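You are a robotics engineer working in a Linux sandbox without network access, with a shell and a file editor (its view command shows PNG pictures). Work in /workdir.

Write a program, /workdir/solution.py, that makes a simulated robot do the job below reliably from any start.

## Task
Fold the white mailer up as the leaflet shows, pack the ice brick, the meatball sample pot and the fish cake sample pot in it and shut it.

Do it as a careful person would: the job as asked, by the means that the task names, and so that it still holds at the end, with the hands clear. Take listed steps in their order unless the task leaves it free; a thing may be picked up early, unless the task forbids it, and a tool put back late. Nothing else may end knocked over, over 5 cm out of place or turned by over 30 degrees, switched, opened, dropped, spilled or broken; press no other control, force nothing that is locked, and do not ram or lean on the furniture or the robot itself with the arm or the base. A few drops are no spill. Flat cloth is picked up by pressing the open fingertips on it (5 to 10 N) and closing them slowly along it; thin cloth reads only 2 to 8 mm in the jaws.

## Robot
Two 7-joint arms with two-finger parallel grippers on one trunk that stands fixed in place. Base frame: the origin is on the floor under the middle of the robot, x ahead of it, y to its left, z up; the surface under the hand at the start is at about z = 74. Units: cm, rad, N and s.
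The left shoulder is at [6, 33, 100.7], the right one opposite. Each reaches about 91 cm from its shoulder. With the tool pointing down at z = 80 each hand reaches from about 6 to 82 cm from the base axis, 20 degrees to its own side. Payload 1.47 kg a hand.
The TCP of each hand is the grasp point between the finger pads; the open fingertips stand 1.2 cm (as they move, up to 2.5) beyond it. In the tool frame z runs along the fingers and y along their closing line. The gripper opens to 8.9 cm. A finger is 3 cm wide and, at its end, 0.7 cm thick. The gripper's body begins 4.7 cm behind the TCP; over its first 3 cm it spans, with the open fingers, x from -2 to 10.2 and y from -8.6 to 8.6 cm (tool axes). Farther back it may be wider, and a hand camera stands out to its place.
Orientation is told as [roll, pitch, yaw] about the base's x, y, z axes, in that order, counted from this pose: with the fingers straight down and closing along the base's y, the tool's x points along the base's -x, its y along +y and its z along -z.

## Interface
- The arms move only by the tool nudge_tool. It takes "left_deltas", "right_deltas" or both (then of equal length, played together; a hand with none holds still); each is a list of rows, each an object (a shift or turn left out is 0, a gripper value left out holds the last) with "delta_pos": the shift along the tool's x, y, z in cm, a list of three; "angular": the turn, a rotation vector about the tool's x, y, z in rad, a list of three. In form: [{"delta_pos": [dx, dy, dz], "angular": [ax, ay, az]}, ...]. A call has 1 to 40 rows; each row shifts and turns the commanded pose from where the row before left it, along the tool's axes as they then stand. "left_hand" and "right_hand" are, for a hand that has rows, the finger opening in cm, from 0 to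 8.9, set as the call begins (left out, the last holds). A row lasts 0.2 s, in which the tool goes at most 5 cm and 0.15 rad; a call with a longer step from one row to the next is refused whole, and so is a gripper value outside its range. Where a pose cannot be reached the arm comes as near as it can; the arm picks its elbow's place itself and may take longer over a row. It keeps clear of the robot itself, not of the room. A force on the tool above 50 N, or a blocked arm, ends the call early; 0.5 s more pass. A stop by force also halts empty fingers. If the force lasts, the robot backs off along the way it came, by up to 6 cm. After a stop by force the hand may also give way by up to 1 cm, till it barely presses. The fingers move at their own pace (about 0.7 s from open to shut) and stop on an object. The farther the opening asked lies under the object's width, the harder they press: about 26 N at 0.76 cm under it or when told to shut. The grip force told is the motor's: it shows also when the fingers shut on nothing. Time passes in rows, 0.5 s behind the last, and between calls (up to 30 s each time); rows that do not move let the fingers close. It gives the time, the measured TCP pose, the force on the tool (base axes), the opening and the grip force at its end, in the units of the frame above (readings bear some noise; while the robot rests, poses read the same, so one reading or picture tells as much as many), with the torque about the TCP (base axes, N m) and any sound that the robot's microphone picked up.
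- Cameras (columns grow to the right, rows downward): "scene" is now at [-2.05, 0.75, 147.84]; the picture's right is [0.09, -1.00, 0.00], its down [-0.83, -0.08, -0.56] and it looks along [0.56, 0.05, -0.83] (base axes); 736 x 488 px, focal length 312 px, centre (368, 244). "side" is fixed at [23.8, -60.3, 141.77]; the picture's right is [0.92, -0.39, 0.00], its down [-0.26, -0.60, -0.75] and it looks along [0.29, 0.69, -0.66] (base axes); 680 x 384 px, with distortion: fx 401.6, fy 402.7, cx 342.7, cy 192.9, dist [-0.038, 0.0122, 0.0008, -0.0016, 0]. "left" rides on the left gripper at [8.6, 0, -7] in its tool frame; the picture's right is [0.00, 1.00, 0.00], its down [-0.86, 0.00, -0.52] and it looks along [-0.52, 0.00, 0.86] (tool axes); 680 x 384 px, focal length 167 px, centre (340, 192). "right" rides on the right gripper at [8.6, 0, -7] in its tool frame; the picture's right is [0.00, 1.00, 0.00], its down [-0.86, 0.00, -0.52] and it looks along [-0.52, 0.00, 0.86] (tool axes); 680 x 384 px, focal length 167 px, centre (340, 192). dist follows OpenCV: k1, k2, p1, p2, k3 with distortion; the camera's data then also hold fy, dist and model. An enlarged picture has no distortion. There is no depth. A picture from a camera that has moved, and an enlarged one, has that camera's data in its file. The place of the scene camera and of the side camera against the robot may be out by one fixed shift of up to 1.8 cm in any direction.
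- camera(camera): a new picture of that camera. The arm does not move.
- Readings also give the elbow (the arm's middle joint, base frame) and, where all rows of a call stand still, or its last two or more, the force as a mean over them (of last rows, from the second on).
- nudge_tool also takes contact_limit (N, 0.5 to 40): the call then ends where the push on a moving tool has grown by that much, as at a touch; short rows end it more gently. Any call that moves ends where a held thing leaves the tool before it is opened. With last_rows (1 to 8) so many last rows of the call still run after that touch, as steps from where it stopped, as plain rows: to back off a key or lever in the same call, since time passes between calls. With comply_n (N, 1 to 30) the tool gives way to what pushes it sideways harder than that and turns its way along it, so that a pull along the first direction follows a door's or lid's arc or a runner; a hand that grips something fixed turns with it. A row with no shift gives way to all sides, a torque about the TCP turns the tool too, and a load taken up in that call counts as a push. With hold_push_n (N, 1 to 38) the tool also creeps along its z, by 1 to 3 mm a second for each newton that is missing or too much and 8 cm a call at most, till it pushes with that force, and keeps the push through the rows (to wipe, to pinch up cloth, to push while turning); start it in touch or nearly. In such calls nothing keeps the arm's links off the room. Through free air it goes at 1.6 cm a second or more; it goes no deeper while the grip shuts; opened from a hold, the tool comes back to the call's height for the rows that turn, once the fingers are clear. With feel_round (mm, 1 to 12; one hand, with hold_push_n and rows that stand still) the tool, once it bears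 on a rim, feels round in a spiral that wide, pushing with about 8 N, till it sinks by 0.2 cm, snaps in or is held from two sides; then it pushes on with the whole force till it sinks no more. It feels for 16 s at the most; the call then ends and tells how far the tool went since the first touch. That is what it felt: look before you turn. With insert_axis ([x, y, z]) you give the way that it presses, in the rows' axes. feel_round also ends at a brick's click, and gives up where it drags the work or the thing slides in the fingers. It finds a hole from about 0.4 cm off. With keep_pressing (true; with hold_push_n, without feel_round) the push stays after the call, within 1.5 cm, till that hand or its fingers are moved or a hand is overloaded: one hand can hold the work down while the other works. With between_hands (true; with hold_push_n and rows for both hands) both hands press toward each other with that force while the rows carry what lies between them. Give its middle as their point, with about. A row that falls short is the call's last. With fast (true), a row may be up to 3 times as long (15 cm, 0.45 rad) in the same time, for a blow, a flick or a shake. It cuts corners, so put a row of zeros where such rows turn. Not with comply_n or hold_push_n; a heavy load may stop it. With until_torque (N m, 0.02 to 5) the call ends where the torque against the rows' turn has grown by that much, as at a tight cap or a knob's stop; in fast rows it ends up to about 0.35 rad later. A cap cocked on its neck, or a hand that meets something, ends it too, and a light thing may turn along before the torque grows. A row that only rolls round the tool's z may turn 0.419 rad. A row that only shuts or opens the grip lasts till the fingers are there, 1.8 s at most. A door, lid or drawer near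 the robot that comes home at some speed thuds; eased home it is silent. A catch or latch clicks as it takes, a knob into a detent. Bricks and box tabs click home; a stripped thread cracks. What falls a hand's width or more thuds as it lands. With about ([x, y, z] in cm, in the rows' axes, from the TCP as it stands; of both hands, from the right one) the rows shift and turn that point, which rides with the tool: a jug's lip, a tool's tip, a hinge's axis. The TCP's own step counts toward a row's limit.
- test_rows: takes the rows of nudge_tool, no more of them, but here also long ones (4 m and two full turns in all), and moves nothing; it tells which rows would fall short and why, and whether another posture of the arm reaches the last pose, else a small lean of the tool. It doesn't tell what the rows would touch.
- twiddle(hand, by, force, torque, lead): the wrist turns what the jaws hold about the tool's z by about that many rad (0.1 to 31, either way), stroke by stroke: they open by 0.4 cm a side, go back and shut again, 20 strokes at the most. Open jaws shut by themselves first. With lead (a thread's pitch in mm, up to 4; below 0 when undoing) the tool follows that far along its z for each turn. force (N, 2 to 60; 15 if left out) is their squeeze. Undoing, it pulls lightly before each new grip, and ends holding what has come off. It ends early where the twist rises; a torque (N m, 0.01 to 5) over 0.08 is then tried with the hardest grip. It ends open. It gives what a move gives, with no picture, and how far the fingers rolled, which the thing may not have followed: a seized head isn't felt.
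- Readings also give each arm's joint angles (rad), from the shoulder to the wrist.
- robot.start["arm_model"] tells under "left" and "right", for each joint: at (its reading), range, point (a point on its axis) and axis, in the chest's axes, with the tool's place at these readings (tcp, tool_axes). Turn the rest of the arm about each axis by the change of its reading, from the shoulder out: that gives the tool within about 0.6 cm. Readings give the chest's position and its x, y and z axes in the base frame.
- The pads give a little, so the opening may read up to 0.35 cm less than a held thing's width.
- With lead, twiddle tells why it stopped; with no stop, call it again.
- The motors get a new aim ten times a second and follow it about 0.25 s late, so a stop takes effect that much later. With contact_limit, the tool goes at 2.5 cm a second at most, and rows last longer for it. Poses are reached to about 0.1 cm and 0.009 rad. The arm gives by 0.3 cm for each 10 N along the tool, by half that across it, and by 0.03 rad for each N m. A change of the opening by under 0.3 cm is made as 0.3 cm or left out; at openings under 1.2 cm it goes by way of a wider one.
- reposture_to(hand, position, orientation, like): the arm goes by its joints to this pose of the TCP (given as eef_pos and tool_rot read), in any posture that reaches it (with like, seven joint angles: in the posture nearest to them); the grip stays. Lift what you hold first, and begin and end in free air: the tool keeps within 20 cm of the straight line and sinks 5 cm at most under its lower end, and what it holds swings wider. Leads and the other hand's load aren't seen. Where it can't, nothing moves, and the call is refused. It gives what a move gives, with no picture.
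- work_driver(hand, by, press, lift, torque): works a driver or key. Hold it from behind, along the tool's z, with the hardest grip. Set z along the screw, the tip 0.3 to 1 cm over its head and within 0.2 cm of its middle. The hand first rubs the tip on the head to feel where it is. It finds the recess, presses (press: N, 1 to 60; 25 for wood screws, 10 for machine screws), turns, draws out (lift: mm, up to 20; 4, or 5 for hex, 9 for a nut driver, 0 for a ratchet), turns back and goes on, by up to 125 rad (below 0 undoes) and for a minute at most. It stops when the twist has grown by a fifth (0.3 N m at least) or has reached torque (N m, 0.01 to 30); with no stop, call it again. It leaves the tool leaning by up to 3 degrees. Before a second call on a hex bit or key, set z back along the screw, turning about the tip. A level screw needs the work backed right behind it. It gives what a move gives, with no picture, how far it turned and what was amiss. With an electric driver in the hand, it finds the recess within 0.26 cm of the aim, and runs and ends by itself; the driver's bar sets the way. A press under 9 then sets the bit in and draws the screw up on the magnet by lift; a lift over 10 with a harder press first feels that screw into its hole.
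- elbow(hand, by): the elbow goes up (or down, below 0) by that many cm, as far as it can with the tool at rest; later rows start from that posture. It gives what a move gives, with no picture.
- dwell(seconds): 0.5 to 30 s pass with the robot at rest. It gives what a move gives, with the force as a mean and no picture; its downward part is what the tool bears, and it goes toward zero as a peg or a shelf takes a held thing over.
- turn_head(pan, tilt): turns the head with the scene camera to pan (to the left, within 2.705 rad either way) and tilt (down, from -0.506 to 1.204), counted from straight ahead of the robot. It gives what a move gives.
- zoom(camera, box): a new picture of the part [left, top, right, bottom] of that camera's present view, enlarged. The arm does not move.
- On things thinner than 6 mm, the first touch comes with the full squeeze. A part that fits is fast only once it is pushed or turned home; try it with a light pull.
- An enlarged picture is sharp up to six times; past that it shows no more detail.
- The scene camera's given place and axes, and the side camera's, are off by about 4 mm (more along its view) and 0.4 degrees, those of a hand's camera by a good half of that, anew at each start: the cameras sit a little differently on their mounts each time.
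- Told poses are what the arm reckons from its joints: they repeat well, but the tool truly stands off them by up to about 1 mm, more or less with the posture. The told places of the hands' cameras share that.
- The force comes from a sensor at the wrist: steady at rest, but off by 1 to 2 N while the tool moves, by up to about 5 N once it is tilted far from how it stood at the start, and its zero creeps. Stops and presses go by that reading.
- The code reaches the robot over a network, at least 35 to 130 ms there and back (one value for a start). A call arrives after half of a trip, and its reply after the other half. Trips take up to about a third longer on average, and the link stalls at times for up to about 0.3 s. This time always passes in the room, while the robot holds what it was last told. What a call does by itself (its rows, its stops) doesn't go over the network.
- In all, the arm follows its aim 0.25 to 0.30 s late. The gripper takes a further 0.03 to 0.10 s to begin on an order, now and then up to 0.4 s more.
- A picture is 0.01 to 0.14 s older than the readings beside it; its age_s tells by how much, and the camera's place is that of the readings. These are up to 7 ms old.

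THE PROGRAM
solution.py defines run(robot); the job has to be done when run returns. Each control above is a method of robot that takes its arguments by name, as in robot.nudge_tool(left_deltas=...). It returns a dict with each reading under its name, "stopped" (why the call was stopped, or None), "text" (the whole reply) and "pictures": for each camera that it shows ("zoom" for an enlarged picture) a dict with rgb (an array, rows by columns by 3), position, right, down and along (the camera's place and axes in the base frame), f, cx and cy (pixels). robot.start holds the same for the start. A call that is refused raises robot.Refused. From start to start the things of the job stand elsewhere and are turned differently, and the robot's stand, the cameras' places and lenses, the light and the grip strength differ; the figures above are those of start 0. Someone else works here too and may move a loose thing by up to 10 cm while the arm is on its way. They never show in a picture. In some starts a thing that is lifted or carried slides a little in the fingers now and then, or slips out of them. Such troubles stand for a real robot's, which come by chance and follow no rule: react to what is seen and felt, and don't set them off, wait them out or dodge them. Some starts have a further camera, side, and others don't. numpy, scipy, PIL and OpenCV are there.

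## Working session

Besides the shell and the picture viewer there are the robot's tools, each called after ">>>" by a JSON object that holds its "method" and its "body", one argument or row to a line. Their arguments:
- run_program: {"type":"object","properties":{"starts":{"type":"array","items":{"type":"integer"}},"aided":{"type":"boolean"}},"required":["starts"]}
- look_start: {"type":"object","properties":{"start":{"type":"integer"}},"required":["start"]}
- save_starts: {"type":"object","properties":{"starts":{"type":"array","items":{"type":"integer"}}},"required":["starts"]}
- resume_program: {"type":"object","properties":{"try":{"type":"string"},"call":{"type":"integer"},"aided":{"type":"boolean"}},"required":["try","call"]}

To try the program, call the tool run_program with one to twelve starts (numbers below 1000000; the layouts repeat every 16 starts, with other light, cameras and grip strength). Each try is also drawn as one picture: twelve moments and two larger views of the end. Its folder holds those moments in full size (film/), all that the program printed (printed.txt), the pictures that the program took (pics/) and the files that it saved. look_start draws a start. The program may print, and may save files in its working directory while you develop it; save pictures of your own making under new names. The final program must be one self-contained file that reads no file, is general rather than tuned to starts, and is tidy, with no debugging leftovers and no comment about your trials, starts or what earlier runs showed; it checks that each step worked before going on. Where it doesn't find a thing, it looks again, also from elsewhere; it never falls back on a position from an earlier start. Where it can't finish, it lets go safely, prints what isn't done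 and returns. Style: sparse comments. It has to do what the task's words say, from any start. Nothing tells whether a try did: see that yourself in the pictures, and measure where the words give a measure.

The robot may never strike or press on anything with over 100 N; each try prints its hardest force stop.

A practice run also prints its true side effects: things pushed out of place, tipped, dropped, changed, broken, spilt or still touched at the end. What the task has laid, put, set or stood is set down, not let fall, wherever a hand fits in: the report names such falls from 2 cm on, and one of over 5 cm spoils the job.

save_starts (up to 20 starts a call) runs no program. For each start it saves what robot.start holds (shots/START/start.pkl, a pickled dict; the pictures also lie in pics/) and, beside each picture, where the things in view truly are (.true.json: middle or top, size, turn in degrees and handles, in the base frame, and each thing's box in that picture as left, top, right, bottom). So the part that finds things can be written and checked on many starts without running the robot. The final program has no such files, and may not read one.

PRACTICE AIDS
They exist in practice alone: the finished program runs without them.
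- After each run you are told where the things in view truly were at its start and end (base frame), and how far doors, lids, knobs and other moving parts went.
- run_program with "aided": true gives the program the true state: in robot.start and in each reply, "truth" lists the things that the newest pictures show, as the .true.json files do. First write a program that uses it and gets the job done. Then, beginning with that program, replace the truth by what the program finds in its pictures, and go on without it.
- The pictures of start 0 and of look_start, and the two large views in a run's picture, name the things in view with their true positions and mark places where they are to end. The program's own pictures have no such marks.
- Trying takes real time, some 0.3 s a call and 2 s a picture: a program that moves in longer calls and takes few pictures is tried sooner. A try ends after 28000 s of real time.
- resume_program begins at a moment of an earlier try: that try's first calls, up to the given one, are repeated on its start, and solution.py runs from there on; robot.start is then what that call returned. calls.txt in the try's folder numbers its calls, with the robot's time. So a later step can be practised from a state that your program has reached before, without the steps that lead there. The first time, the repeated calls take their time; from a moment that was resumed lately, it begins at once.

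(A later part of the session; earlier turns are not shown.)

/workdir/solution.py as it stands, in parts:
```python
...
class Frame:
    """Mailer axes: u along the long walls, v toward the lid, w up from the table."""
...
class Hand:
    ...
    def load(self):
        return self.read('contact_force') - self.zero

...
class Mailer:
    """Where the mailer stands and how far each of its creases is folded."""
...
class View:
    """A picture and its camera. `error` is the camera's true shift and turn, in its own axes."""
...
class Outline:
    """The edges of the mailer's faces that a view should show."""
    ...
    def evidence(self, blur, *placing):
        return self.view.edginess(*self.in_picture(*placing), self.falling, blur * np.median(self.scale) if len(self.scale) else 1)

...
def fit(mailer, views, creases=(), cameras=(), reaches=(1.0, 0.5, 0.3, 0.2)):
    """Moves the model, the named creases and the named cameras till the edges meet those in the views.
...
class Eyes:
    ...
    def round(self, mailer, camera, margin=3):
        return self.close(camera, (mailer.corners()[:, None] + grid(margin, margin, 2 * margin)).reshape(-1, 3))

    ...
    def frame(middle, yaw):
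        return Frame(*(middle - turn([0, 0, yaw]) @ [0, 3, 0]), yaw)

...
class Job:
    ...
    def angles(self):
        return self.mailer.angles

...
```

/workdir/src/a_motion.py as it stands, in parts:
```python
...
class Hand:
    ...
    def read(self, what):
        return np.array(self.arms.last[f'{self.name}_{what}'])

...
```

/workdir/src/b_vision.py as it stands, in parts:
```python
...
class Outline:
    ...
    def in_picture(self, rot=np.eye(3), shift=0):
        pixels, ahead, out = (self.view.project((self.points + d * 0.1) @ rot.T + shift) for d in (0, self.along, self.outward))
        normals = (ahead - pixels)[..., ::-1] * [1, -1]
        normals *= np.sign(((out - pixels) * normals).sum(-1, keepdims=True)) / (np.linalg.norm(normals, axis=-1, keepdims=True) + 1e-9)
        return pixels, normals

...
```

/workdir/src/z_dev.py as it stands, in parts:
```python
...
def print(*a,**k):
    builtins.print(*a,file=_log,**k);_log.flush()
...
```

View /tmp/a.png

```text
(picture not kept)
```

```bash
cd /workdir && cat src/c_fold.py src/d_pack.py
```

```text
def bear_down(hand, newtons):
    """Presses straight down from the hand's pose of first touch."""
    # The arm gives outward under load, so the push is aimed toward the shoulder.
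    way = -UP - 0.47 * unit((hand.rest[:3] - hand.shoulder) * [1, 1, 0])
    hand.go(hand.rest, shifted(hand.rest, way * newtons / STIFFNESS), step=0.6, settle=2)
    for _ in range(5):
        load = hand.load
        if abs(load[2] - newtons) < 3 and np.hypot(*load[:2]) < 2.5:
            return
        hand.by(way * np.clip((newtons - load[2]) / 17, -0.8, 0.8) + load * [1, 1, 0] / STIFFNESS, step=0.6, settle=2)
    if load[2] < newtons / 2:
        raise Trouble('the mailer was not felt under the fingers')


def hold_down(hand, point, camera, lean=(0, 0, 0), newtons=28):
    """Presses the shut fingertips on the card at `point`."""
    hand.rest = hand.pose(point + UP * (0.1 + 0.5 * sin(np.linalg.norm(lean))), camera, lean)
    hand.go(shifted(hand.rest, UP), step=2, settle=2)
    hand.tare()
    bear_down(hand, newtons)


def let_go(hand):
    hand.go(hand.rest, shifted(hand.rest, UP * 1.5), step=0.7)


def beside(hand, box):
    """Beside the mailer, with the hand camera on it."""
    return hand.pose(box(hand.side * 21, -4, 18), -box.v)


def stand_by(hand, box):
    hand.go(beside(hand, box), settle=1)


def pinch_front(hand, box):
    """Takes the front wall between the fingers, which stands it upright, and bears down on it."""
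    s = hand.side
    hand.rest = hand.pose(box(s * 5.5, -5.15, 1.2), box.u * s)
    hand.go(hand.pose(box(s * 14, -8, 16), box.u * s), shifted(hand.rest, UP * 8 - box.v), width=5)
    hand.go(shifted(hand.rest, -box.v * 0.6), step=2.5)
    hand.go(hand.rest, width=2.5, step=0.3)
    hand.grip(0)
    hand.tare()
    bear_down(hand, 15)


def release_front(hand, box):
    hand.go(hand.rest, step=0.5)
    hand.grip(4.5)
    hand.by(-box.v * 0.5, UP * 8)
    stand_by(hand, box)


def tilted(pose, pivot, vector):
    rot = turn(vector)
    return as_pose(pivot + rot @ (pose[:3] - pivot), rot @ axes(pose), (0, 0, TIP), pose[3])


def sweep(pose, start, end):
    return [pose(a) for a in np.linspace(start, end, int(abs(end - start) / 10) + 2)]


def between(a, b, part):
    return Frame(*(a.origin + (b.origin - a.origin) * part), a.yaw + wrap(b.yaw - a.yaw) * part)


def slide_path(box, goal):
    """The blank is first slid to its place and then turned there."""
    def frame(middle, yaw):
        return Frame(*(middle - turn([0, 0, yaw]) @ [0, 3, 0]), yaw)

    return [frame(middle, box.yaw) for middle in np.linspace(box(0, 3), goal(0, 3), 8)] \
        + [frame(goal(0, 3), box.yaw + angle) for angle in np.linspace(0, wrap(goal.yaw - box.yaw), 12)]


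def drag_blank(arms, box, goal):
    """Slides the flat blank under a fingertip of each hand. Leaning fingers slide without chatter."""
    # The blank lags behind the fingers, so they turn farther than it has to.
    swing = np.clip(1.25 * wrap(goal.yaw - box.yaw), -100, 100)
    path = slide_path(box, Frame(*goal.origin[:2], box.origin[2], box.yaw + swing))

    def pose(hand, frame, height=0.):
        out = np.array([0, hand.side, 0])
        return hand.pose(frame(0, 3, CARD + 0.3 + height) + turn([0, 0, frame.yaw - box.yaw - swing / 2]) @ out * 10, AHEAD, out * 47)

    arms.move({hand: [pose(hand, box, 12), pose(hand, box, 1.2)] for hand in arms.hands}, width=0, settle=2)
    sunk = {}
    for hand in arms.hands:
        hand.tare()
        hand.by(-UP, step=0.4)
        if hand.press(-UP, 7, 2):
            sunk[hand] = hand.goal - pose(hand, box)
    if len(sunk) == 2:
        arms.move({hand: [pose(hand, frame) + sunk[hand] for frame in path] for hand in arms.hands}, step=1.2, contact_limit=25)
    sh(arms, 'dragged')
    arms.move({hand: [shifted(hand.goal, UP * 12)] for hand in arms.hands})
    return between(box, goal, 0.85)


def feel_level(arms, box):
    """The height of the blank's upper face, as both hands feel it."""
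    spots = {hand: hand.pose(box(0, 3, 1.5) + [0, 11 * hand.side, 0], AHEAD) for hand in arms.hands}
    arms.move({hand: [shifted(spot, UP * 10), spot] for hand, spot in spots.items()}, width=0, settle=2)
    levels = []
    for hand in arms.hands:
        hand.tare()
        hand.by(UP * -4, step=0.2, contact_limit=3)
        if not hand.press(-UP, 4, 1.5):
            raise Trouble('the table was not felt')
        levels.append(hand.measured()[2])
        hand.by(UP * 3)
    print('levels', levels)
    for hand in arms.hands:
        hand.home()
    return np.mean(levels)


SPREAD = 5.0


def get_under(hand, hinge, out, length, top, side):
    """Gets a fingertip under a flat flap whose free edge lies `length` from `hinge` along `out`.
    One finger lifts the edge by friction, then the other slides in below it."""
    lifter = (-1.5, side * (SPREAD / 2 + 0.4), reach(SPREAD))
    roll = -side * 20

    def pose(radius, height, skew, lean, roll):
        face = turn([0, 0, side * skew]) @ out
        point = hinge + out * np.sqrt(radius ** 2 - height ** 2) + UP * height + np.cross(out, UP) * lifter[1]
        return hand.pose(point, face, face * lean, lifter, roll)

    hand.go(pose(length + 1.5, 4, -4, 0, 0), width=SPREAD)
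    hand.go(pose(length + 0.8, 0.6, -4, 0, 0), step=2, settle=2)
    hand.tare()
    hand.by(UP * -0.6, step=0.3)
    if not hand.press(-UP, 4, 1):
        raise Trouble('the table was not felt')
    hand.by(UP * (hand.measured()[2] + 0.07 - hand.goal[2]), -out * 0.5, step=0.3, settle=2)
    hand.press(-out, 4.5, 1.5)
    offset = hand.goal - pose(length, 0, -4, 0, 0)
    sh(hand.arms, 'edge %s %s' % (offset[:3], hand.measured()[:3] - hand.goal[:3]))
    steps = [(0, 0.1, -5, 0, 0), (0.02, 0.25, -6, 0, roll / 4), (0.05, 0.5, -8, 0, roll / 2), (0.08, 0.75, -10, 0, roll * 0.75),
             (0.1, 1, -10, 0, roll), (0.05, 1, 6, 0, roll), (0.05, 1, 6, 30, roll)]
    hand.go(*[pose(length - less, part * top, *rest) + offset for less, part, *rest in steps], step=0.7)
    sh(hand.arms, 'walk')


def pusher(hand, hinge, out, width, side):
    """Poses that put the corner of one fingertip on the outside of a flap standing at an angle."""
    face = turn([0, 0, side * 6]) @ out
    finger = -side * (width / 2 + 0.4)

    def pose(angle, radius=4.6):
        point = hinge + UP * CARD / 2 + (out * cos(angle) + UP * sin(angle)) * radius \
            + (out * sin(angle) - UP * cos(angle)) * CARD / 2 + np.cross(out, UP) * finger
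        lean = min(35, 170 - angle, 20 * point[2] - 20 * hinge[2] - 10)
        return hand.pose(point, face, face * lean, (-1.5, finger, reach(width)))
    return pose


def raise_back_wall(arms, box):
    """Lifts the lid by its far edge, which folds the back wall up."""
    m = np.sign(box.v[1])
    hand, holder = arms.on(m), arms.on(-m)
    v, away = box.v, box.u * m
    arms.move({hand: [hand.pose(box(0, 27, 12), v)], holder: [holder.pose(box(0, -6, 12), away, -v * 50)]}, width=0)
    hold_down(holder, box(0, -3, CARD), away, -v * 50)
    get_under(hand, box(0, 5.15), v, 19.85, 4, -m)
    arc = pusher(hand, box(0, 5.15), v, SPREAD, -m)
    hand.go(arc(11, 18.3), arc(30, 18.3), arc(45, 18.1), arc(60, 17.5), arc(75, 12), arc(82, 7), *sweep(arc, 88, 132), step=0.9)
    sh(arms, '132')
    hand.go(*sweep(arc, 132, 50), step=1.5)
    let_go(holder)


def overfold_back_wall(arms, box, overfold):
    """Card springs back by two fifths, so the wall is folded far past upright and held there."""
    m = np.sign(box.v[1])
    hand, holder = arms.on(m), arms.on(-m)
    arc = pusher(hand, box(0, 5.15), box.v, SPREAD, -m)
    if hand.goal[2] > arms.table + 15:
        arms.move({hand: [shifted(arc(55), box.v * 17 + UP * 21), shifted(arc(55), box.v * 17)],
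                   holder: [holder.pose(box(0, -9, 12), box.u * m, -box.v * 50)]}, width=0)
    hold_down(holder, box(0, -8, CARD), box.u * m, -box.v * 50)
    hand.go(shifted(arc(55), box.v * 5), shifted(arc(55), box.v * 2), width=SPREAD)
    hand.go(*sweep(arc, 55, overfold), step=0.9)
    arms.dwell(10)
    sh(arms, 'dwelt')
    hand.go(*sweep(arc, overfold, 60), step=1.2)
    let_go(holder)
    hand.go(shifted(hand.goal, box.v * 7 + UP * 7), hand.pose(box(0, 16, 22), box.v))
    sh(arms, 'free')


def fold_front_wall(arms, box, back, overfold):
    """Tips the mailer back by its lid to get a finger under the front wall, and overfolds that."""
    m = np.sign(box.v[1])
    hand, holder = arms.on(-m), arms.on(m)
    v, away = box.v, box.u * m

    def top(angle, radius=17.3):
        return holder.pose(box(0, 5.15 + radius * cos(angle), radius * sin(angle)), away, v * (90 - angle))

    def arc(angle):
        radius = np.interp(angle, (22, 60, 120), (3.4, 3.9, 4.3))
        point = box(-3.5 * m, -5.15 - radius * cos(angle) - sin(angle) * CARD / 2, radius * sin(angle) + (1 - cos(angle)) * CARD / 2)
        return hand.pose(point, away, -v * np.interp(angle, (60, 120), (47, 42)), (0, -m * 0.4, TIP))

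    arms.move({holder: [holder.pose(box(0, 16, 27), away)],
               hand: [hand.pose(box(0, -16, 7), away, -v * 50), shifted(arc(22), -v * 6 + UP * 3)]}, width=0)
    holder.go(top(back, 25), top(back), width=7, step=2.5)
    holder.grip(0)
    holder.go(*[top(a) for a in np.linspace(back, 59, 5)], step=1.2)
    sh(arms, 'tip')
    hand.go(shifted(arc(22), -v * 4), arc(22), step=2)
    sh(arms, 'under')
    holder.grip(6)
    holder.go(top(65, 23), holder.pose(box(5.5 * m, -1, 24), away), step=3)
    holder.go(holder.pose(box(5.5 * m, -0.3, 8), away), width=0)
    holder.go(holder.pose(box(5.5 * m, 0.6, 2), away), step=2)
    hold_down(holder, box(5.5 * m, 0.8, CARD), away)
    sh(arms, 'hold')
    hand.go(*sweep(arc, 22, overfold), step=0.9)
    sh(arms, 'over')
    arms.dwell(8)
    sh(arms, 'dwelt')
    hand.go(*sweep(arc, overfold, 60), step=1.2)
    let_go(holder)
    arms.move({holder: [holder.pose(box(5.5 * m, -1, 10), away), holder.pose(box(5.5 * m, -1, 26), away)],
               hand: [shifted(hand.goal, -v * 8 + UP * 6)]})
    sh(arms, 'free')
    holder.home()


def carry_by_front(hand, box, goal):
    """Slides the mailer to `goal` by its front wall."""
    def grasp(frame, lift=0):
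        return hand.pose(frame(0, -5.65, 2 + lift), -frame.u * hand.side, -frame.v * 14)

    hand.go(grasp(box, 8), width=5)
    hand.go(grasp(box), step=2)
    hand.grip(0)
    hand.go(*[grasp(between(box, goal, k)) for k in np.linspace(0, 1, 10)], step=1.5)
    hand.grip(4)
    hand.by(UP * 8)
    hand.home()


def fold_ear(hand, box, t, wall, overfold):
    """Pushes an ear round its upright crease, low down, with the wrist out to the side."""
    out, back = box.u * hand.side, box.v * t
    root = box(hand.side * 9, t * (5.15 + 1.1 * cos(wall)), 1.2)

    def pose(angle, off=0.):
        along = out * cos(angle) - back * sin(angle)
        normal = out * sin(angle) + back * cos(angle)
        corner = np.interp(angle, (85, 95), (-1.5, 1.5))
        point = root + along * np.interp(angle, (85, 95, 110, 130), (3.7, 2.3, 2.4, 2.9)) + normal * (CARD / 2 + off) - back * corner
        return hand.pose(point + out * 0.26 - UP * 0.3, -box.v, out * 50)

    hand.go(shifted(pose(0, 2.2), out * 7 + UP * 8), width=0)
    hand.go(shifted(pose(0, 2.2), out * 4 + UP * 2), pose(0, 2.2), step=3)
    hand.go(*sweep(pose, 0, 85), *sweep(pose, 95, overfold), step=0.9)
    sh(hand.arms, 'ear')
    hand.arms.dwell(8)
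    hand.go(*sweep(pose, overfold, 95), shifted(pose(95), out * 3), shifted(pose(95), out * 8 + UP * 2), step=1.2)
    sh(hand.arms, 'rel')


def erect_back(hand, box):
    """Pushes the top of the lid forward, which stands the back wall up."""
    s = hand.side

    def pose(angle, radius=18.):
        return hand.pose(box(s * 5, 5.75 + radius * cos(angle), radius * sin(angle)), box.u * s, box.u * s * 30)

    hand.go(hand.pose(box(s * 20, 6, 25), box.u * s, box.u * s * 30), pose(64, 25), width=0)
    hand.go(*sweep(pose, 64, 93), pose(84), pose(84, 24), step=2)
    hand.go(hand.pose(box(s * 22, 0, 24), -box.v))
    stand_by(hand, box)
    sh(hand.arms, 'erect')


def raiser(hand, box):
    """Poses of the hand whose inner finger lifts a side flap from below."""
    s = hand.side

    def pose(angle, width=0):
        point = box(s * (9.33 + 9.5 * cos(angle) + sin(angle) * CARD / 2), ROLL_AT, 9.5 * sin(angle))
        lean = np.interp(angle, (45, 90), (50, 0))
        return hand.pose(point, -box.v, box.u * s * lean, (0, s * (width / 2 + 0.4), reach(width)))
    return pose


ROLL_AT = -0.8


def raise_side(hand, holder, box, far):
    """The holder tilts the mailer about its other side, so that a finger gets under this side's flap."""
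    s = hand.side
    out, raising = box.u * s, raiser(hand, box)
    hand.go(shifted(raising(7), out * 5 + UP * 6), width=0)
    holder.go(holder.rest, tilted(holder.rest, box(-s * far, 0), -box.v * s * np.degrees(3 / (20.4 + far))), step=0.7)
    sh(hand.arms, 'tilt')
    hand.go(shifted(raising(7), out * 3), raising(7), step=1.5)
    holder.go(holder.rest, step=0.5, settle=2)
    bear_down(holder, 15)
    sh(hand.arms, 'down')
    hand.go(*sweep(raising, 7, 90), *sweep(raising, 90, 35), step=1.3)
    hand.by(out * 4, out * 2 + UP * 12)
    stand_by(hand, box)
    sh(hand.arms, 'raised')


def straddling(hand, box, u, w, width):
    """The upright hand with its inner fingertip at (u, w) and its outer one beyond the side wall."""
    return hand.pose(box(hand.side * (u + width / 2), ROLL_AT, w), -box.v, at=(0, 0, reach(width)))


def rolling(hand, box, angle, width):
    """The inner finger bends the side flap over the ears. Toward the end it rises, so that the tab slides over the floor."""
    pivot, radius = (9.33, 4.2) if angle <= 90 else (8.65, np.interp(angle, (90, 110, 140, 155, 180), (3.5, 3.5, 4.2, 4.5, 3.8)))
    u = pivot - radius * sin(angle) + cos(angle) * CARD / 2 + np.interp(angle, (70, 110), (0.4, 0))
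    return straddling(hand, box, u, 5.45 + radius * cos(angle) + sin(angle) * CARD / 2, width)


def roll_side(hand, box):
    """Stands a raised side flap up and bends it inward."""
    out, raising = box.u * hand.side, raiser(hand, box)
    hand.go(shifted(raising(28), out * 5 + UP * 8), shifted(raising(28), out * 4), width=0)
    hand.go(*sweep(raising, 28, 55), step=1.3)
    hand.grip(5)
    hand.go(*[raising(a, 5) for a in (70, 80, 88)], step=0.8, settle=1)
    hand.go(*[rolling(hand, box, a, 5) for a in (0, *range(15, 126, 14))], step=0.8)
    sh(hand.arms, 'r113')


def gather_side(hand, box):
    """Stands a side wall that has sprung open up with the outer finger, and brings the inner one down on its flap."""
    s = hand.side

    def pose(angle, lean=50, width=7.):
        point = box(s * (9.5 + 3.8 * cos(angle)), ROLL_AT, 3.8 * sin(angle))
        return hand.pose(point, -box.v, box.u * s * lean, (0, -s * width / 2, reach(width)))

    hand.go(shifted(pose(35), box.u * s * 3 + UP * 9), shifted(pose(35), box.u * s * 3), width=7)
    hand.go(*sweep(pose, 35, 88), step=0.8)
    sh(hand.arms, 'gather')
    hand.go(pose(88, 30, 5), width=5, step=0.5)
    hand.go(pose(88, 15, 5), rolling(hand, box, 120, 5), step=0.6)
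    sh(hand.arms, 'gathered')


def lock_side(hand, box):
    """Pinches the side wall double and pushes its tab into the slot. Tells whether it clicked."""
    clicks = hand.arms.clicks
    for angle, width in ((128, 4.8), (140, 4.2), (152, 3.4), (164, 2.5), (174, 1.7)):
        hand.go(rolling(hand, box, angle, width + 0.5), step=0.7)
        hand.go(rolling(hand, box, angle, width), width=width, step=0.7, settle=1)
    for height in (1.8, 2.2, 2.6):
        hand.go(straddling(hand, box, 8.92, height - 0.4, 0), straddling(hand, box, 8.92, height, 0), width=0, step=0.12, settle=2)
        sh(hand.arms, f'pinch {hand.width}')
        if hand.width < 1.2:
            hand.by(UP * -1.3, step=0.15, settle=2)
            break
        hand.grip(2.2)
    hand.grip(3)
    hand.go(straddling(hand, box, 8.9, 7.5, 0))
    hand.go(straddling(hand, box, 8.9, 6.6, 0), width=0, step=0.3, settle=2)
    hand.tare()
    hand.by(UP * -0.8, step=0.4)
    hand.press(-UP, 12, 1)
    sh(hand.arms, 'press')
    hand.by(UP * 3)
    return hand.arms.clicks > clicks


# Where each thing is lowered and where it is then slid to (u, v), the hand's lean, and its grip ahead of the middle.
BERTHS = {BRICK: ((-3.2, 0.4), (-4.1, 0.4), 0, 1.5),
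          MEATBALL: ((2.6, 1.5), (1.9, 2.4), 22, 0),
          FISH_CAKE: ((4.1, -2.1), (4.2, -1.5), 0, 0)}


def grasp_pose(hand, thing, centre, camera, lean):
    """The pose that holds `thing` by its sides when it stands at `centre`."""
    point = centre + unit(camera) * BERTHS[thing][3] + UP * (0.7 + 1.3 * sin(lean))
    return hand.pose(point, camera, unit(camera) * lean, (0, 0, reach(thing.width)))


def gripper_points(pose, width):
    span = 5.1 + 0.4 * width
    fingers = [(x, s * (width / 2 + 0.7), z) for x in (-1.5, 0, 1.5) for s in (1, -1) for z in np.arange(reach(width), -2, -0.7)]
    body = [(x, y, z) for x in (-2, 0, 2) for y in np.linspace(-span, span, 13) for z in (-4.7, -7.7)]
    behind = [(x, y, z) for x, z in ((-5.8, -8.2), (-5.8, -11.8), (6, -4.7), (10.2, -4.7)) for y in (-3, 0, 3)]
    return tcp(pose) + np.array(fingers + body + behind) @ axes(pose).T


def set_down(hand, thing, pose):
    """Lowers the held thing till it stands, and only then opens the fingers."""
    if hand.go(shifted(pose, UP * 0.4), step=0.6, settle=2, carrying=True, contact_limit=5):
        hand.tare()
        hand.by(UP * -0.3, step=0.3, carrying=True)
        hand.press(-UP, 2.5, 1)
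    hand.grip(thing.width + 0.7)
    hand.by(UP * 3, step=1.5)


def slide_thing(hand, box, start, end):
    """Slides a thing under the shut fingertips, which keep off the mailer's walls and lid. Places are (u, v)."""
    inside = abs(end[0]) < 9
    offset = np.clip(start, (-5.5, -1.4), (5.5, 2)) - start if inside else 0
    lean = -box.v * 22 + box.u * hand.side * (0 if inside else 35)

    def pose(height):
        return hand.pose(box(*(start + offset), height), -box.v, lean)

    hand.go(shifted(pose(22), lean / 10), pose(6.5), width=0, settle=2)
    hand.tare()
    hand.go(pose(1.7), step=0.4, contact_limit=3)
    if hand.press(-UP, 3, 0.8):
        hand.by(box.axes[:, :2] @ (end - start), step=0.4, contact_limit=8)
    hand.by(UP * 6)
```

```bash
cd /workdir && cat > dev/w1.py <<'EOF'
import sys,json,glob,numpy as np
sys.path.insert(0,'/workdir')
import solution as S
from PIL import Image
np.set_printoptions(precision=2,suppress=True,linewidth=200)
d='/workdir/runs/086_start2017/pics/'
E={c:np.zeros(6) for c in('scene','left','right')}
def view(f,c):
    j=json.load(open(d+f+'.json'));j['rgb']=np.array(Image.open(d+f+'.png').convert('RGB'))
    return S.View(c,j,E[c])
vs=[view('469_zoom','scene'),view('470_zoom','left'),view('471_zoom','right')]
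m=S.Mailer(S.Frame(46,0,74,90))
for k in m.angles:
    if k in('front','back') or k[0] in('outer','top','inner','back ear','front ear'): m.angles[k]=90
print(S.fit(m,vs[1:],['back'],reaches=(2,1.5,1,.5,.3)),m.frame.origin,m.frame.yaw)
print(S.fit(m,vs,['back'],cameras=E,reaches=(2.5,2.5,1.5,1,.5,.3,.2)),m.frame.origin,m.frame.yaw,m.angles['back'],E)
for cr,rng in (('lid',range(-9,31,3)),('tuck',range(0,101,6)),(('wing',1),range(0,111,6)),(('wing',-1),range(0,111,6))):
    print(cr)
    for v in vs:
        out=[]
        for a in rng:
            m.angles[cr]=a;out.append((S.Outline(m,v).evidence(0.2)-0.17).sum())
        m.angles[cr]=0;print('  ',v.camera,(np.array(out)-out[0]).round(1))
EOF
python3 dev/w1.py; grep -h "pinched" runs/*/log.txt | awk '{print $3}' | sort | uniq -c | sort -k2 | head -30
```

```text
0.18266978922716628 [45.93 -0.27 74.  ] 88.13571163718659
0.11785714285714285 [45.36  0.33 74.  ] 85.72229530647891 100.90034790238774 {'scene': array([ 0.01, -1.62, -0.51, -0.33,  0.04,  0.02]), 'left': array([ 0.12,  0.16, -0.24,  0.07, -0.13, -0.06]), 'right': array([-0.1 ,  0.37, -0.51,  0.18,  0.52,  0.33])}
lid
   scene [  0.  -10.6  -5.7  -3.5  -5.3  -3.1  -8.2   1.6  -3.   -4.1   0.7  -2.   -6.4   2.9]
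   left [ 0.  -2.1 -1.9 -3.5 -8.5 -0.8  2.1  2.5 -1.1  6.8 -1.1 -4.1 11.7 12. ]
   right [ 0.  -1.7 -6.7 -4.9  0.4 -2.4 -1.5 -0.8  4.7 -0.1 -2.8 -8.  -0.3  9.2]
tuck
   scene [ 0.  -6.7  0.2  3.6  0.2 -3.7  4.   4.4  3.4  1.2  1.   1.6  2.8  5.6  4.9  9.5  9.4]
   left [ 0.  -2.9  7.4  0.8  0.9 -0.   4.3  4.3  4.3  4.6  5.4  1.1  0.8 -9.3 -4.5 -3.8 -4.8]
   right [ 0.   0.4  2.4  1.6  1.6  2.   2.5  5.3  5.3  5.6  5.9  1.9 -0.7 -8.3 -4.6 -3.6 -4.8]
('wing', 1)
   scene [ 0.   0.4  0.2 -0.1  0.1 -1.1 -1.  -1.8 -2.6 -1.8 -1.6 -0.2  1.   1.  -1.5 -1.5 -1.5 -1.5 -1.5]
   left [ 0.  -0.1 -0.3  1.9  3.4  0.8  1.4  6.3  5.7  5.5  5.8  5.7  7.5  6.4  7.5  6.   9.   7.9  5.1]
   right [ 0.   0.   0.6  0.2  0.4  0.3 -0.4 -0.4 -0.2 -0.1 -0.4  0.1  0.1  0.6 -1.3  1.4  0.2 -1.1 -1.4]
('wing', -1)
   scene [ 0.  -0.2 -0.3 -1.  -1.5 -1.5 -1.7 -1.9 -0.9 -0.1  0.4  1.1 -6.2 -1.2 -2.7 -2.7 -2.7 -2.7 -2.7]
   left [0.  0.5 1.2 0.7 0.6 0.4 0.7 1.4 0.6 0.7 1.1 0.8 1.  1.3 1.3 0.6 1.  0.8 0.9]
   right [ 0.  -1.3  0.2  0.6  1.6  2.2  0.4 -1.   5.4  4.9  5.   5.1  5.1  2.8  2.7  5.4  7.1  4.5  3.9]
      2 0.33
```

```bash
cd /workdir && python3 - <<'EOF'
s=open('dev/w1.py').read()
a=s.index("print(S.fit(m,vs[1:]");b=s.index("for cr,rng")
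s=s[:a]+'''best=None
for x in np.arange(43,50.1,1):
  for y in (-2,-1,0,1,2):
    for yaw in (86,90):
        q=S.Mailer(S.Frame(x,y,74,yaw),m.angles);r=S.fit(q,vs[1:],['back'],reaches=(1,.6,.4))
        if best is None or r>best[0]: best=r,q
m=best[1];print(best[0],m.frame.origin,m.frame.yaw,m.angles['back'])
print(S.fit(m,vs[1:],['back'],cameras=['left','right'],reaches=(.6,.5,.3,.2)),m.frame.origin,m.frame.yaw,m.angles['back'])
print(S.fit(m,vs,['back'],cameras=E,reaches=(2.5,2.5,1.5,1,.5,.3,.2)),m.frame.origin,m.frame.yaw,m.angles['back'],E)
import cv2
ims=[]
for v in vs:
    im=v.rgb.copy()
    for p in S.Outline(m,v).in_picture()[0]: cv2.circle(im,(int(p[0]),int(p[1])),1,(255,0,0),-1)
    ims.append(cv2.resize(im,(680,440)))
Image.fromarray(np.hstack(ims)).save('/tmp/a.png')
'''+s[b:]
open('dev/w1.py','w').write(s)
EOF
python3 dev/w1.py
```

```text
0.23937360178970918 [50.39 -0.34 74.  ] 89.10905833205709 88.25243281241245
0.3147751605995717 [50.31 -0.46 74.  ] 88.47557705019234 88.61338050617606
0.4519230769230769 [52.17 -0.23 74.  ] 89.90111817695866 84.34810521366221 {'scene': array([ 2.27, -1.39, -1.37, -0.28, -0.55, -0.17]), 'left': array([-0.41,  0.39, -0.54,  0.28, -0.18, -0.13]), 'right': array([ 0.29,  0.47, -0.75,  0.4 ,  0.49,  0.33])}
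lid
   scene [  0.  -15.8   4.1  -0.2 -12.3  -3.  -12.  -13.3  -7.7  -1.5   0.4  -1.5  -3.   -3.6]
   left [ 0.  -3.3  1.6 -2.9 -5.4 -1.1 -1.3 -0.  -1.3 -2.2 -2.9 -5.  -0.6 -2.7]
   right [ 0.   5.5  4.3  3.4  4.9  3.9  1.9 -0.2 -3.5 -1.9  3.   7.5  7.7 -1.7]
tuck
   scene [ 0.  -6.1 -5.9 -0.5  4.  -3.3 -7.4 -4.4  2.7  3.9  4.1  2.1  5.4  5.6 -1.6  2.7 -4.3]
   left [  0.   -3.2  -8.6  -8.5  -8.2  -6.1  -6.4  -4.6  -6.1  -3.3  -3.3  -2.7  -2.5  -9.9 -10.2 -10.3 -10.5]
   right [ 0.   6.5  1.4  1.6  1.2  1.6  2.3  2.4  1.5  4.6  4.6  5.2  5.2 -6.2 -5.2 -4.1 -4.6]
('wing', 1)
   scene [ 0.   0.  -0.  -0.4 -0.6 -0.8 -2.2 -2.4 -2.4 -2.3 -2.4  0.6  0.2 -0.  -2.6 -2.8 -2.8 -2.8 -2.8]
   left [ 0.  -0.  11.3 13.   8.7  7.   6.5  4.4  8.4  7.5  7.5  7.5  0.9  3.7  4.7  5.4  5.6  5.   5.6]
   right [ 0.   0.3  2.2  0.9  1.2 -1.4 -1.4 -0.7  1.6  2.1  2.1  1.3  0.6  2.5  1.4  1.4  0.7 -2.3 -3. ]
('wing', -1)
   scene [  0.   -6.2  -6.4  -7.4  -9.4  -7.5  -7.6  -9.4 -11.4  -9.8 -12.7  -8.8  -9.5 -10.1 -16.9 -18.5 -18.5 -18.5 -18.5]
   left [ 0.  -0.1  0.6  1.9  0.3 -0.2  0.4  0.6  2.4  1.7  2.   1.2  1.3  0.4 -0.7  0.   0.  -1.1 -1.9]
   right [ 0.  -1.8 -5.8 -4.7  2.1  1.6 -2.4 -2.6 -0.1 -0.8 -0.8 -0.8 -6.6 -5.  -4.8 -4.6 -4.2 -3.4 -3.7]
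```

View /tmp/a.png

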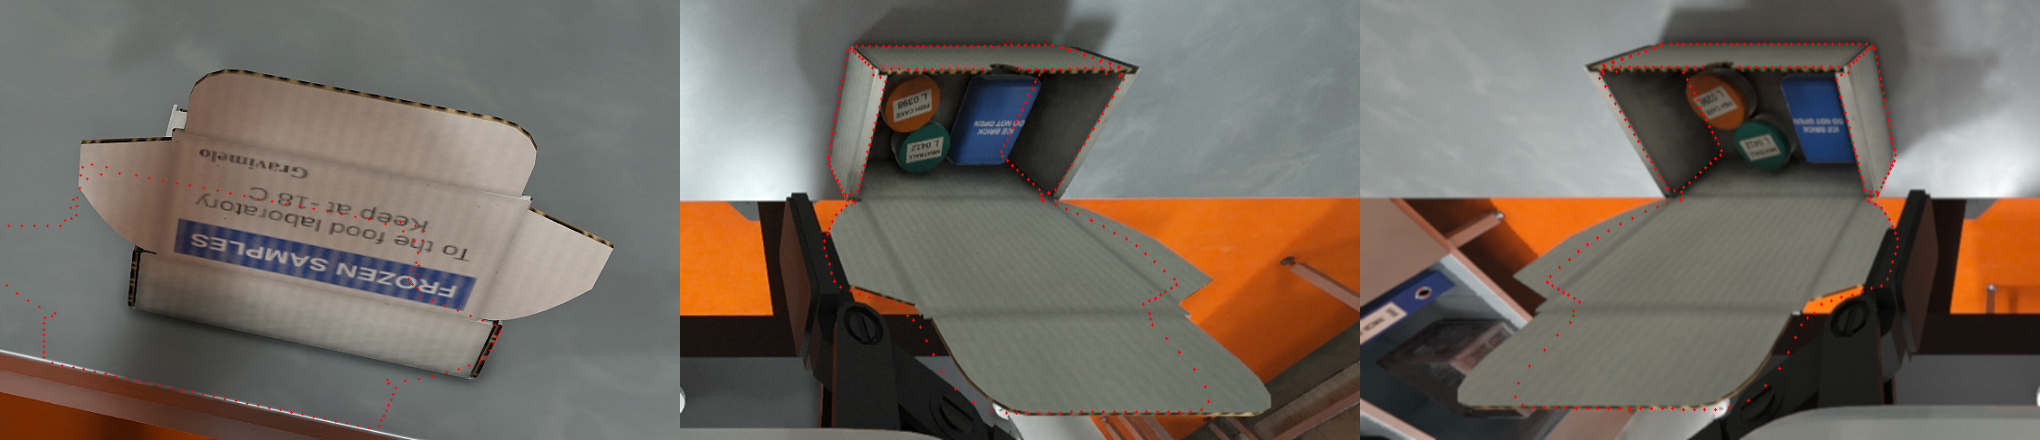

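```bash
cd /workdir && sed -i 's/np.arange(43,50.1,1)/np.arange(51,56.1,.7)/' dev/w1.py && python3 dev/w1.py; cat runs/086_start2017/pics/469_zoom.json; cat runs/086_start2017/pics/485_scene.json
```

```text
0.5963114754098361 [52.64 -0.34 74.  ] 89.73113543701928 89.92021102059955
0.6810699588477366 [52.57 -0.26 74.  ] 89.92083052221373 90.36231441949994
0.7275641025641025 [52.59 -0.31 74.  ] 89.86166114865686 90.21591479974288 {'scene': array([-1.05,  0.23, -0.1 ,  0.43,  0.23,  0.23]), 'left': array([-0.02, -0.04,  0.03,  0.03,  0.02, -0.01]), 'right': array([ 0.08,  0.18, -0.33,  0.08,  0.11,  0.03])}
lid
   scene [  0.    4.   12.4  34.2 -12.2  -8.1  -8.7 -11.4 -12.9 -13.1 -14.5 -16.1 -14.2 -12.7]
   left [ 0.  -4.1  2.4 24.6  3.6 -0.6 -1.2 -2.  -0.6 -0.2 -3.3  1.2  0.1  7.5]
   right [ 0.   2.1  0.7 15.1 -4.  -7.2 -3.4 -5.1 -6.4 -2.9 -0.5 -0.3 -1.5  2.4]
tuck
   scene [  0.  -30.8 -23.  -20.5 -19.9 -19.5 -19.4 -17.2 -17.4 -17.5 -18.2 -18.1 -17.1 -16.2 -14.5  -6.3  -6.7]
   left [  0.   -5.  -14.  -16.8 -16.3 -17.2 -17.2 -11.9 -11.9 -11.9 -11.5 -11.  -12.4 -11.5 -11.8 -11.7 -12.4]
   right [  0.   -4.  -11.6 -11.9  -9.3 -14.1 -14.8  -5.9  -5.9  -5.9  -6.3  -8.  -12.2 -12.  -13.9 -17.6 -15.8]
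('wing', 1)
   scene [  0.  -11.7 -12.3 -12.3 -12.2 -12.6 -12.6 -11.4 -11.3 -10.4  -8.7  -7.7  -7.1  -5.5  -5.1  -3.7  -3.7  -3.7  -3.7]
   left [  0.    1.2   0.6  -3.1  -7.8 -10.1 -12.1  -3.4  -3.4  -3.2  -3.2  -3.2  -4.5  -2.3  -1.2  -0.7  -0.7  -0.5  -0.4]
   right [  0.   -5.1  -6.9  -7.   -5.4  -3.9  -3.5  -2.7  -3.1  -4.6  -5.1  -6.   -5.5  -5.7  -8.5  -9.9 -10.8 -11.4 -12.5]
('wing', -1)
   scene [  0.   -8.  -15.9 -16.4 -16.6 -16.5 -16.4 -17.2 -16.3 -16.2 -15.8 -11.1 -10.5  -7.9  -7.9  -7.9  -7.9  -7.9  -7.9]
   left [ 0.  -1.4 -2.8 -1.9 -1.   0.9  0.7  0.2 -1.6 -1.7 -1.5 -2.3 -2.7 -3.  -4.2 -4.2 -5.4 -6.  -6.2]
   right [ 0.   1.7  7.   7.2  4.1 -0.1 -0.8  4.7  4.7  4.7  4.7  4.7  5.6  7.3  8.6  9.5  9.9 10.3 10.1]
{"position": [-2.43, 1.97, 147.67], "right": [0.2459, -0.9693, 0.0], "down": [-0.815, -0.2067, -0.5413], "along": [0.5246, 0.1331, -0.8409], "f": 1762.5, "cx": 5.8, "cy": 400.5, "age_s": 0.031}{"position": [-2.43, 1.97, 147.67], "right": [0.2458, -0.9693, 0.0], "down": [-0.8151, -0.2067, -0.5413], "along": [0.5247, 0.1331, -0.8409], "f": 304.1, "cx": 368.0, "cy": 244.0, "age_s": 0.029}
```

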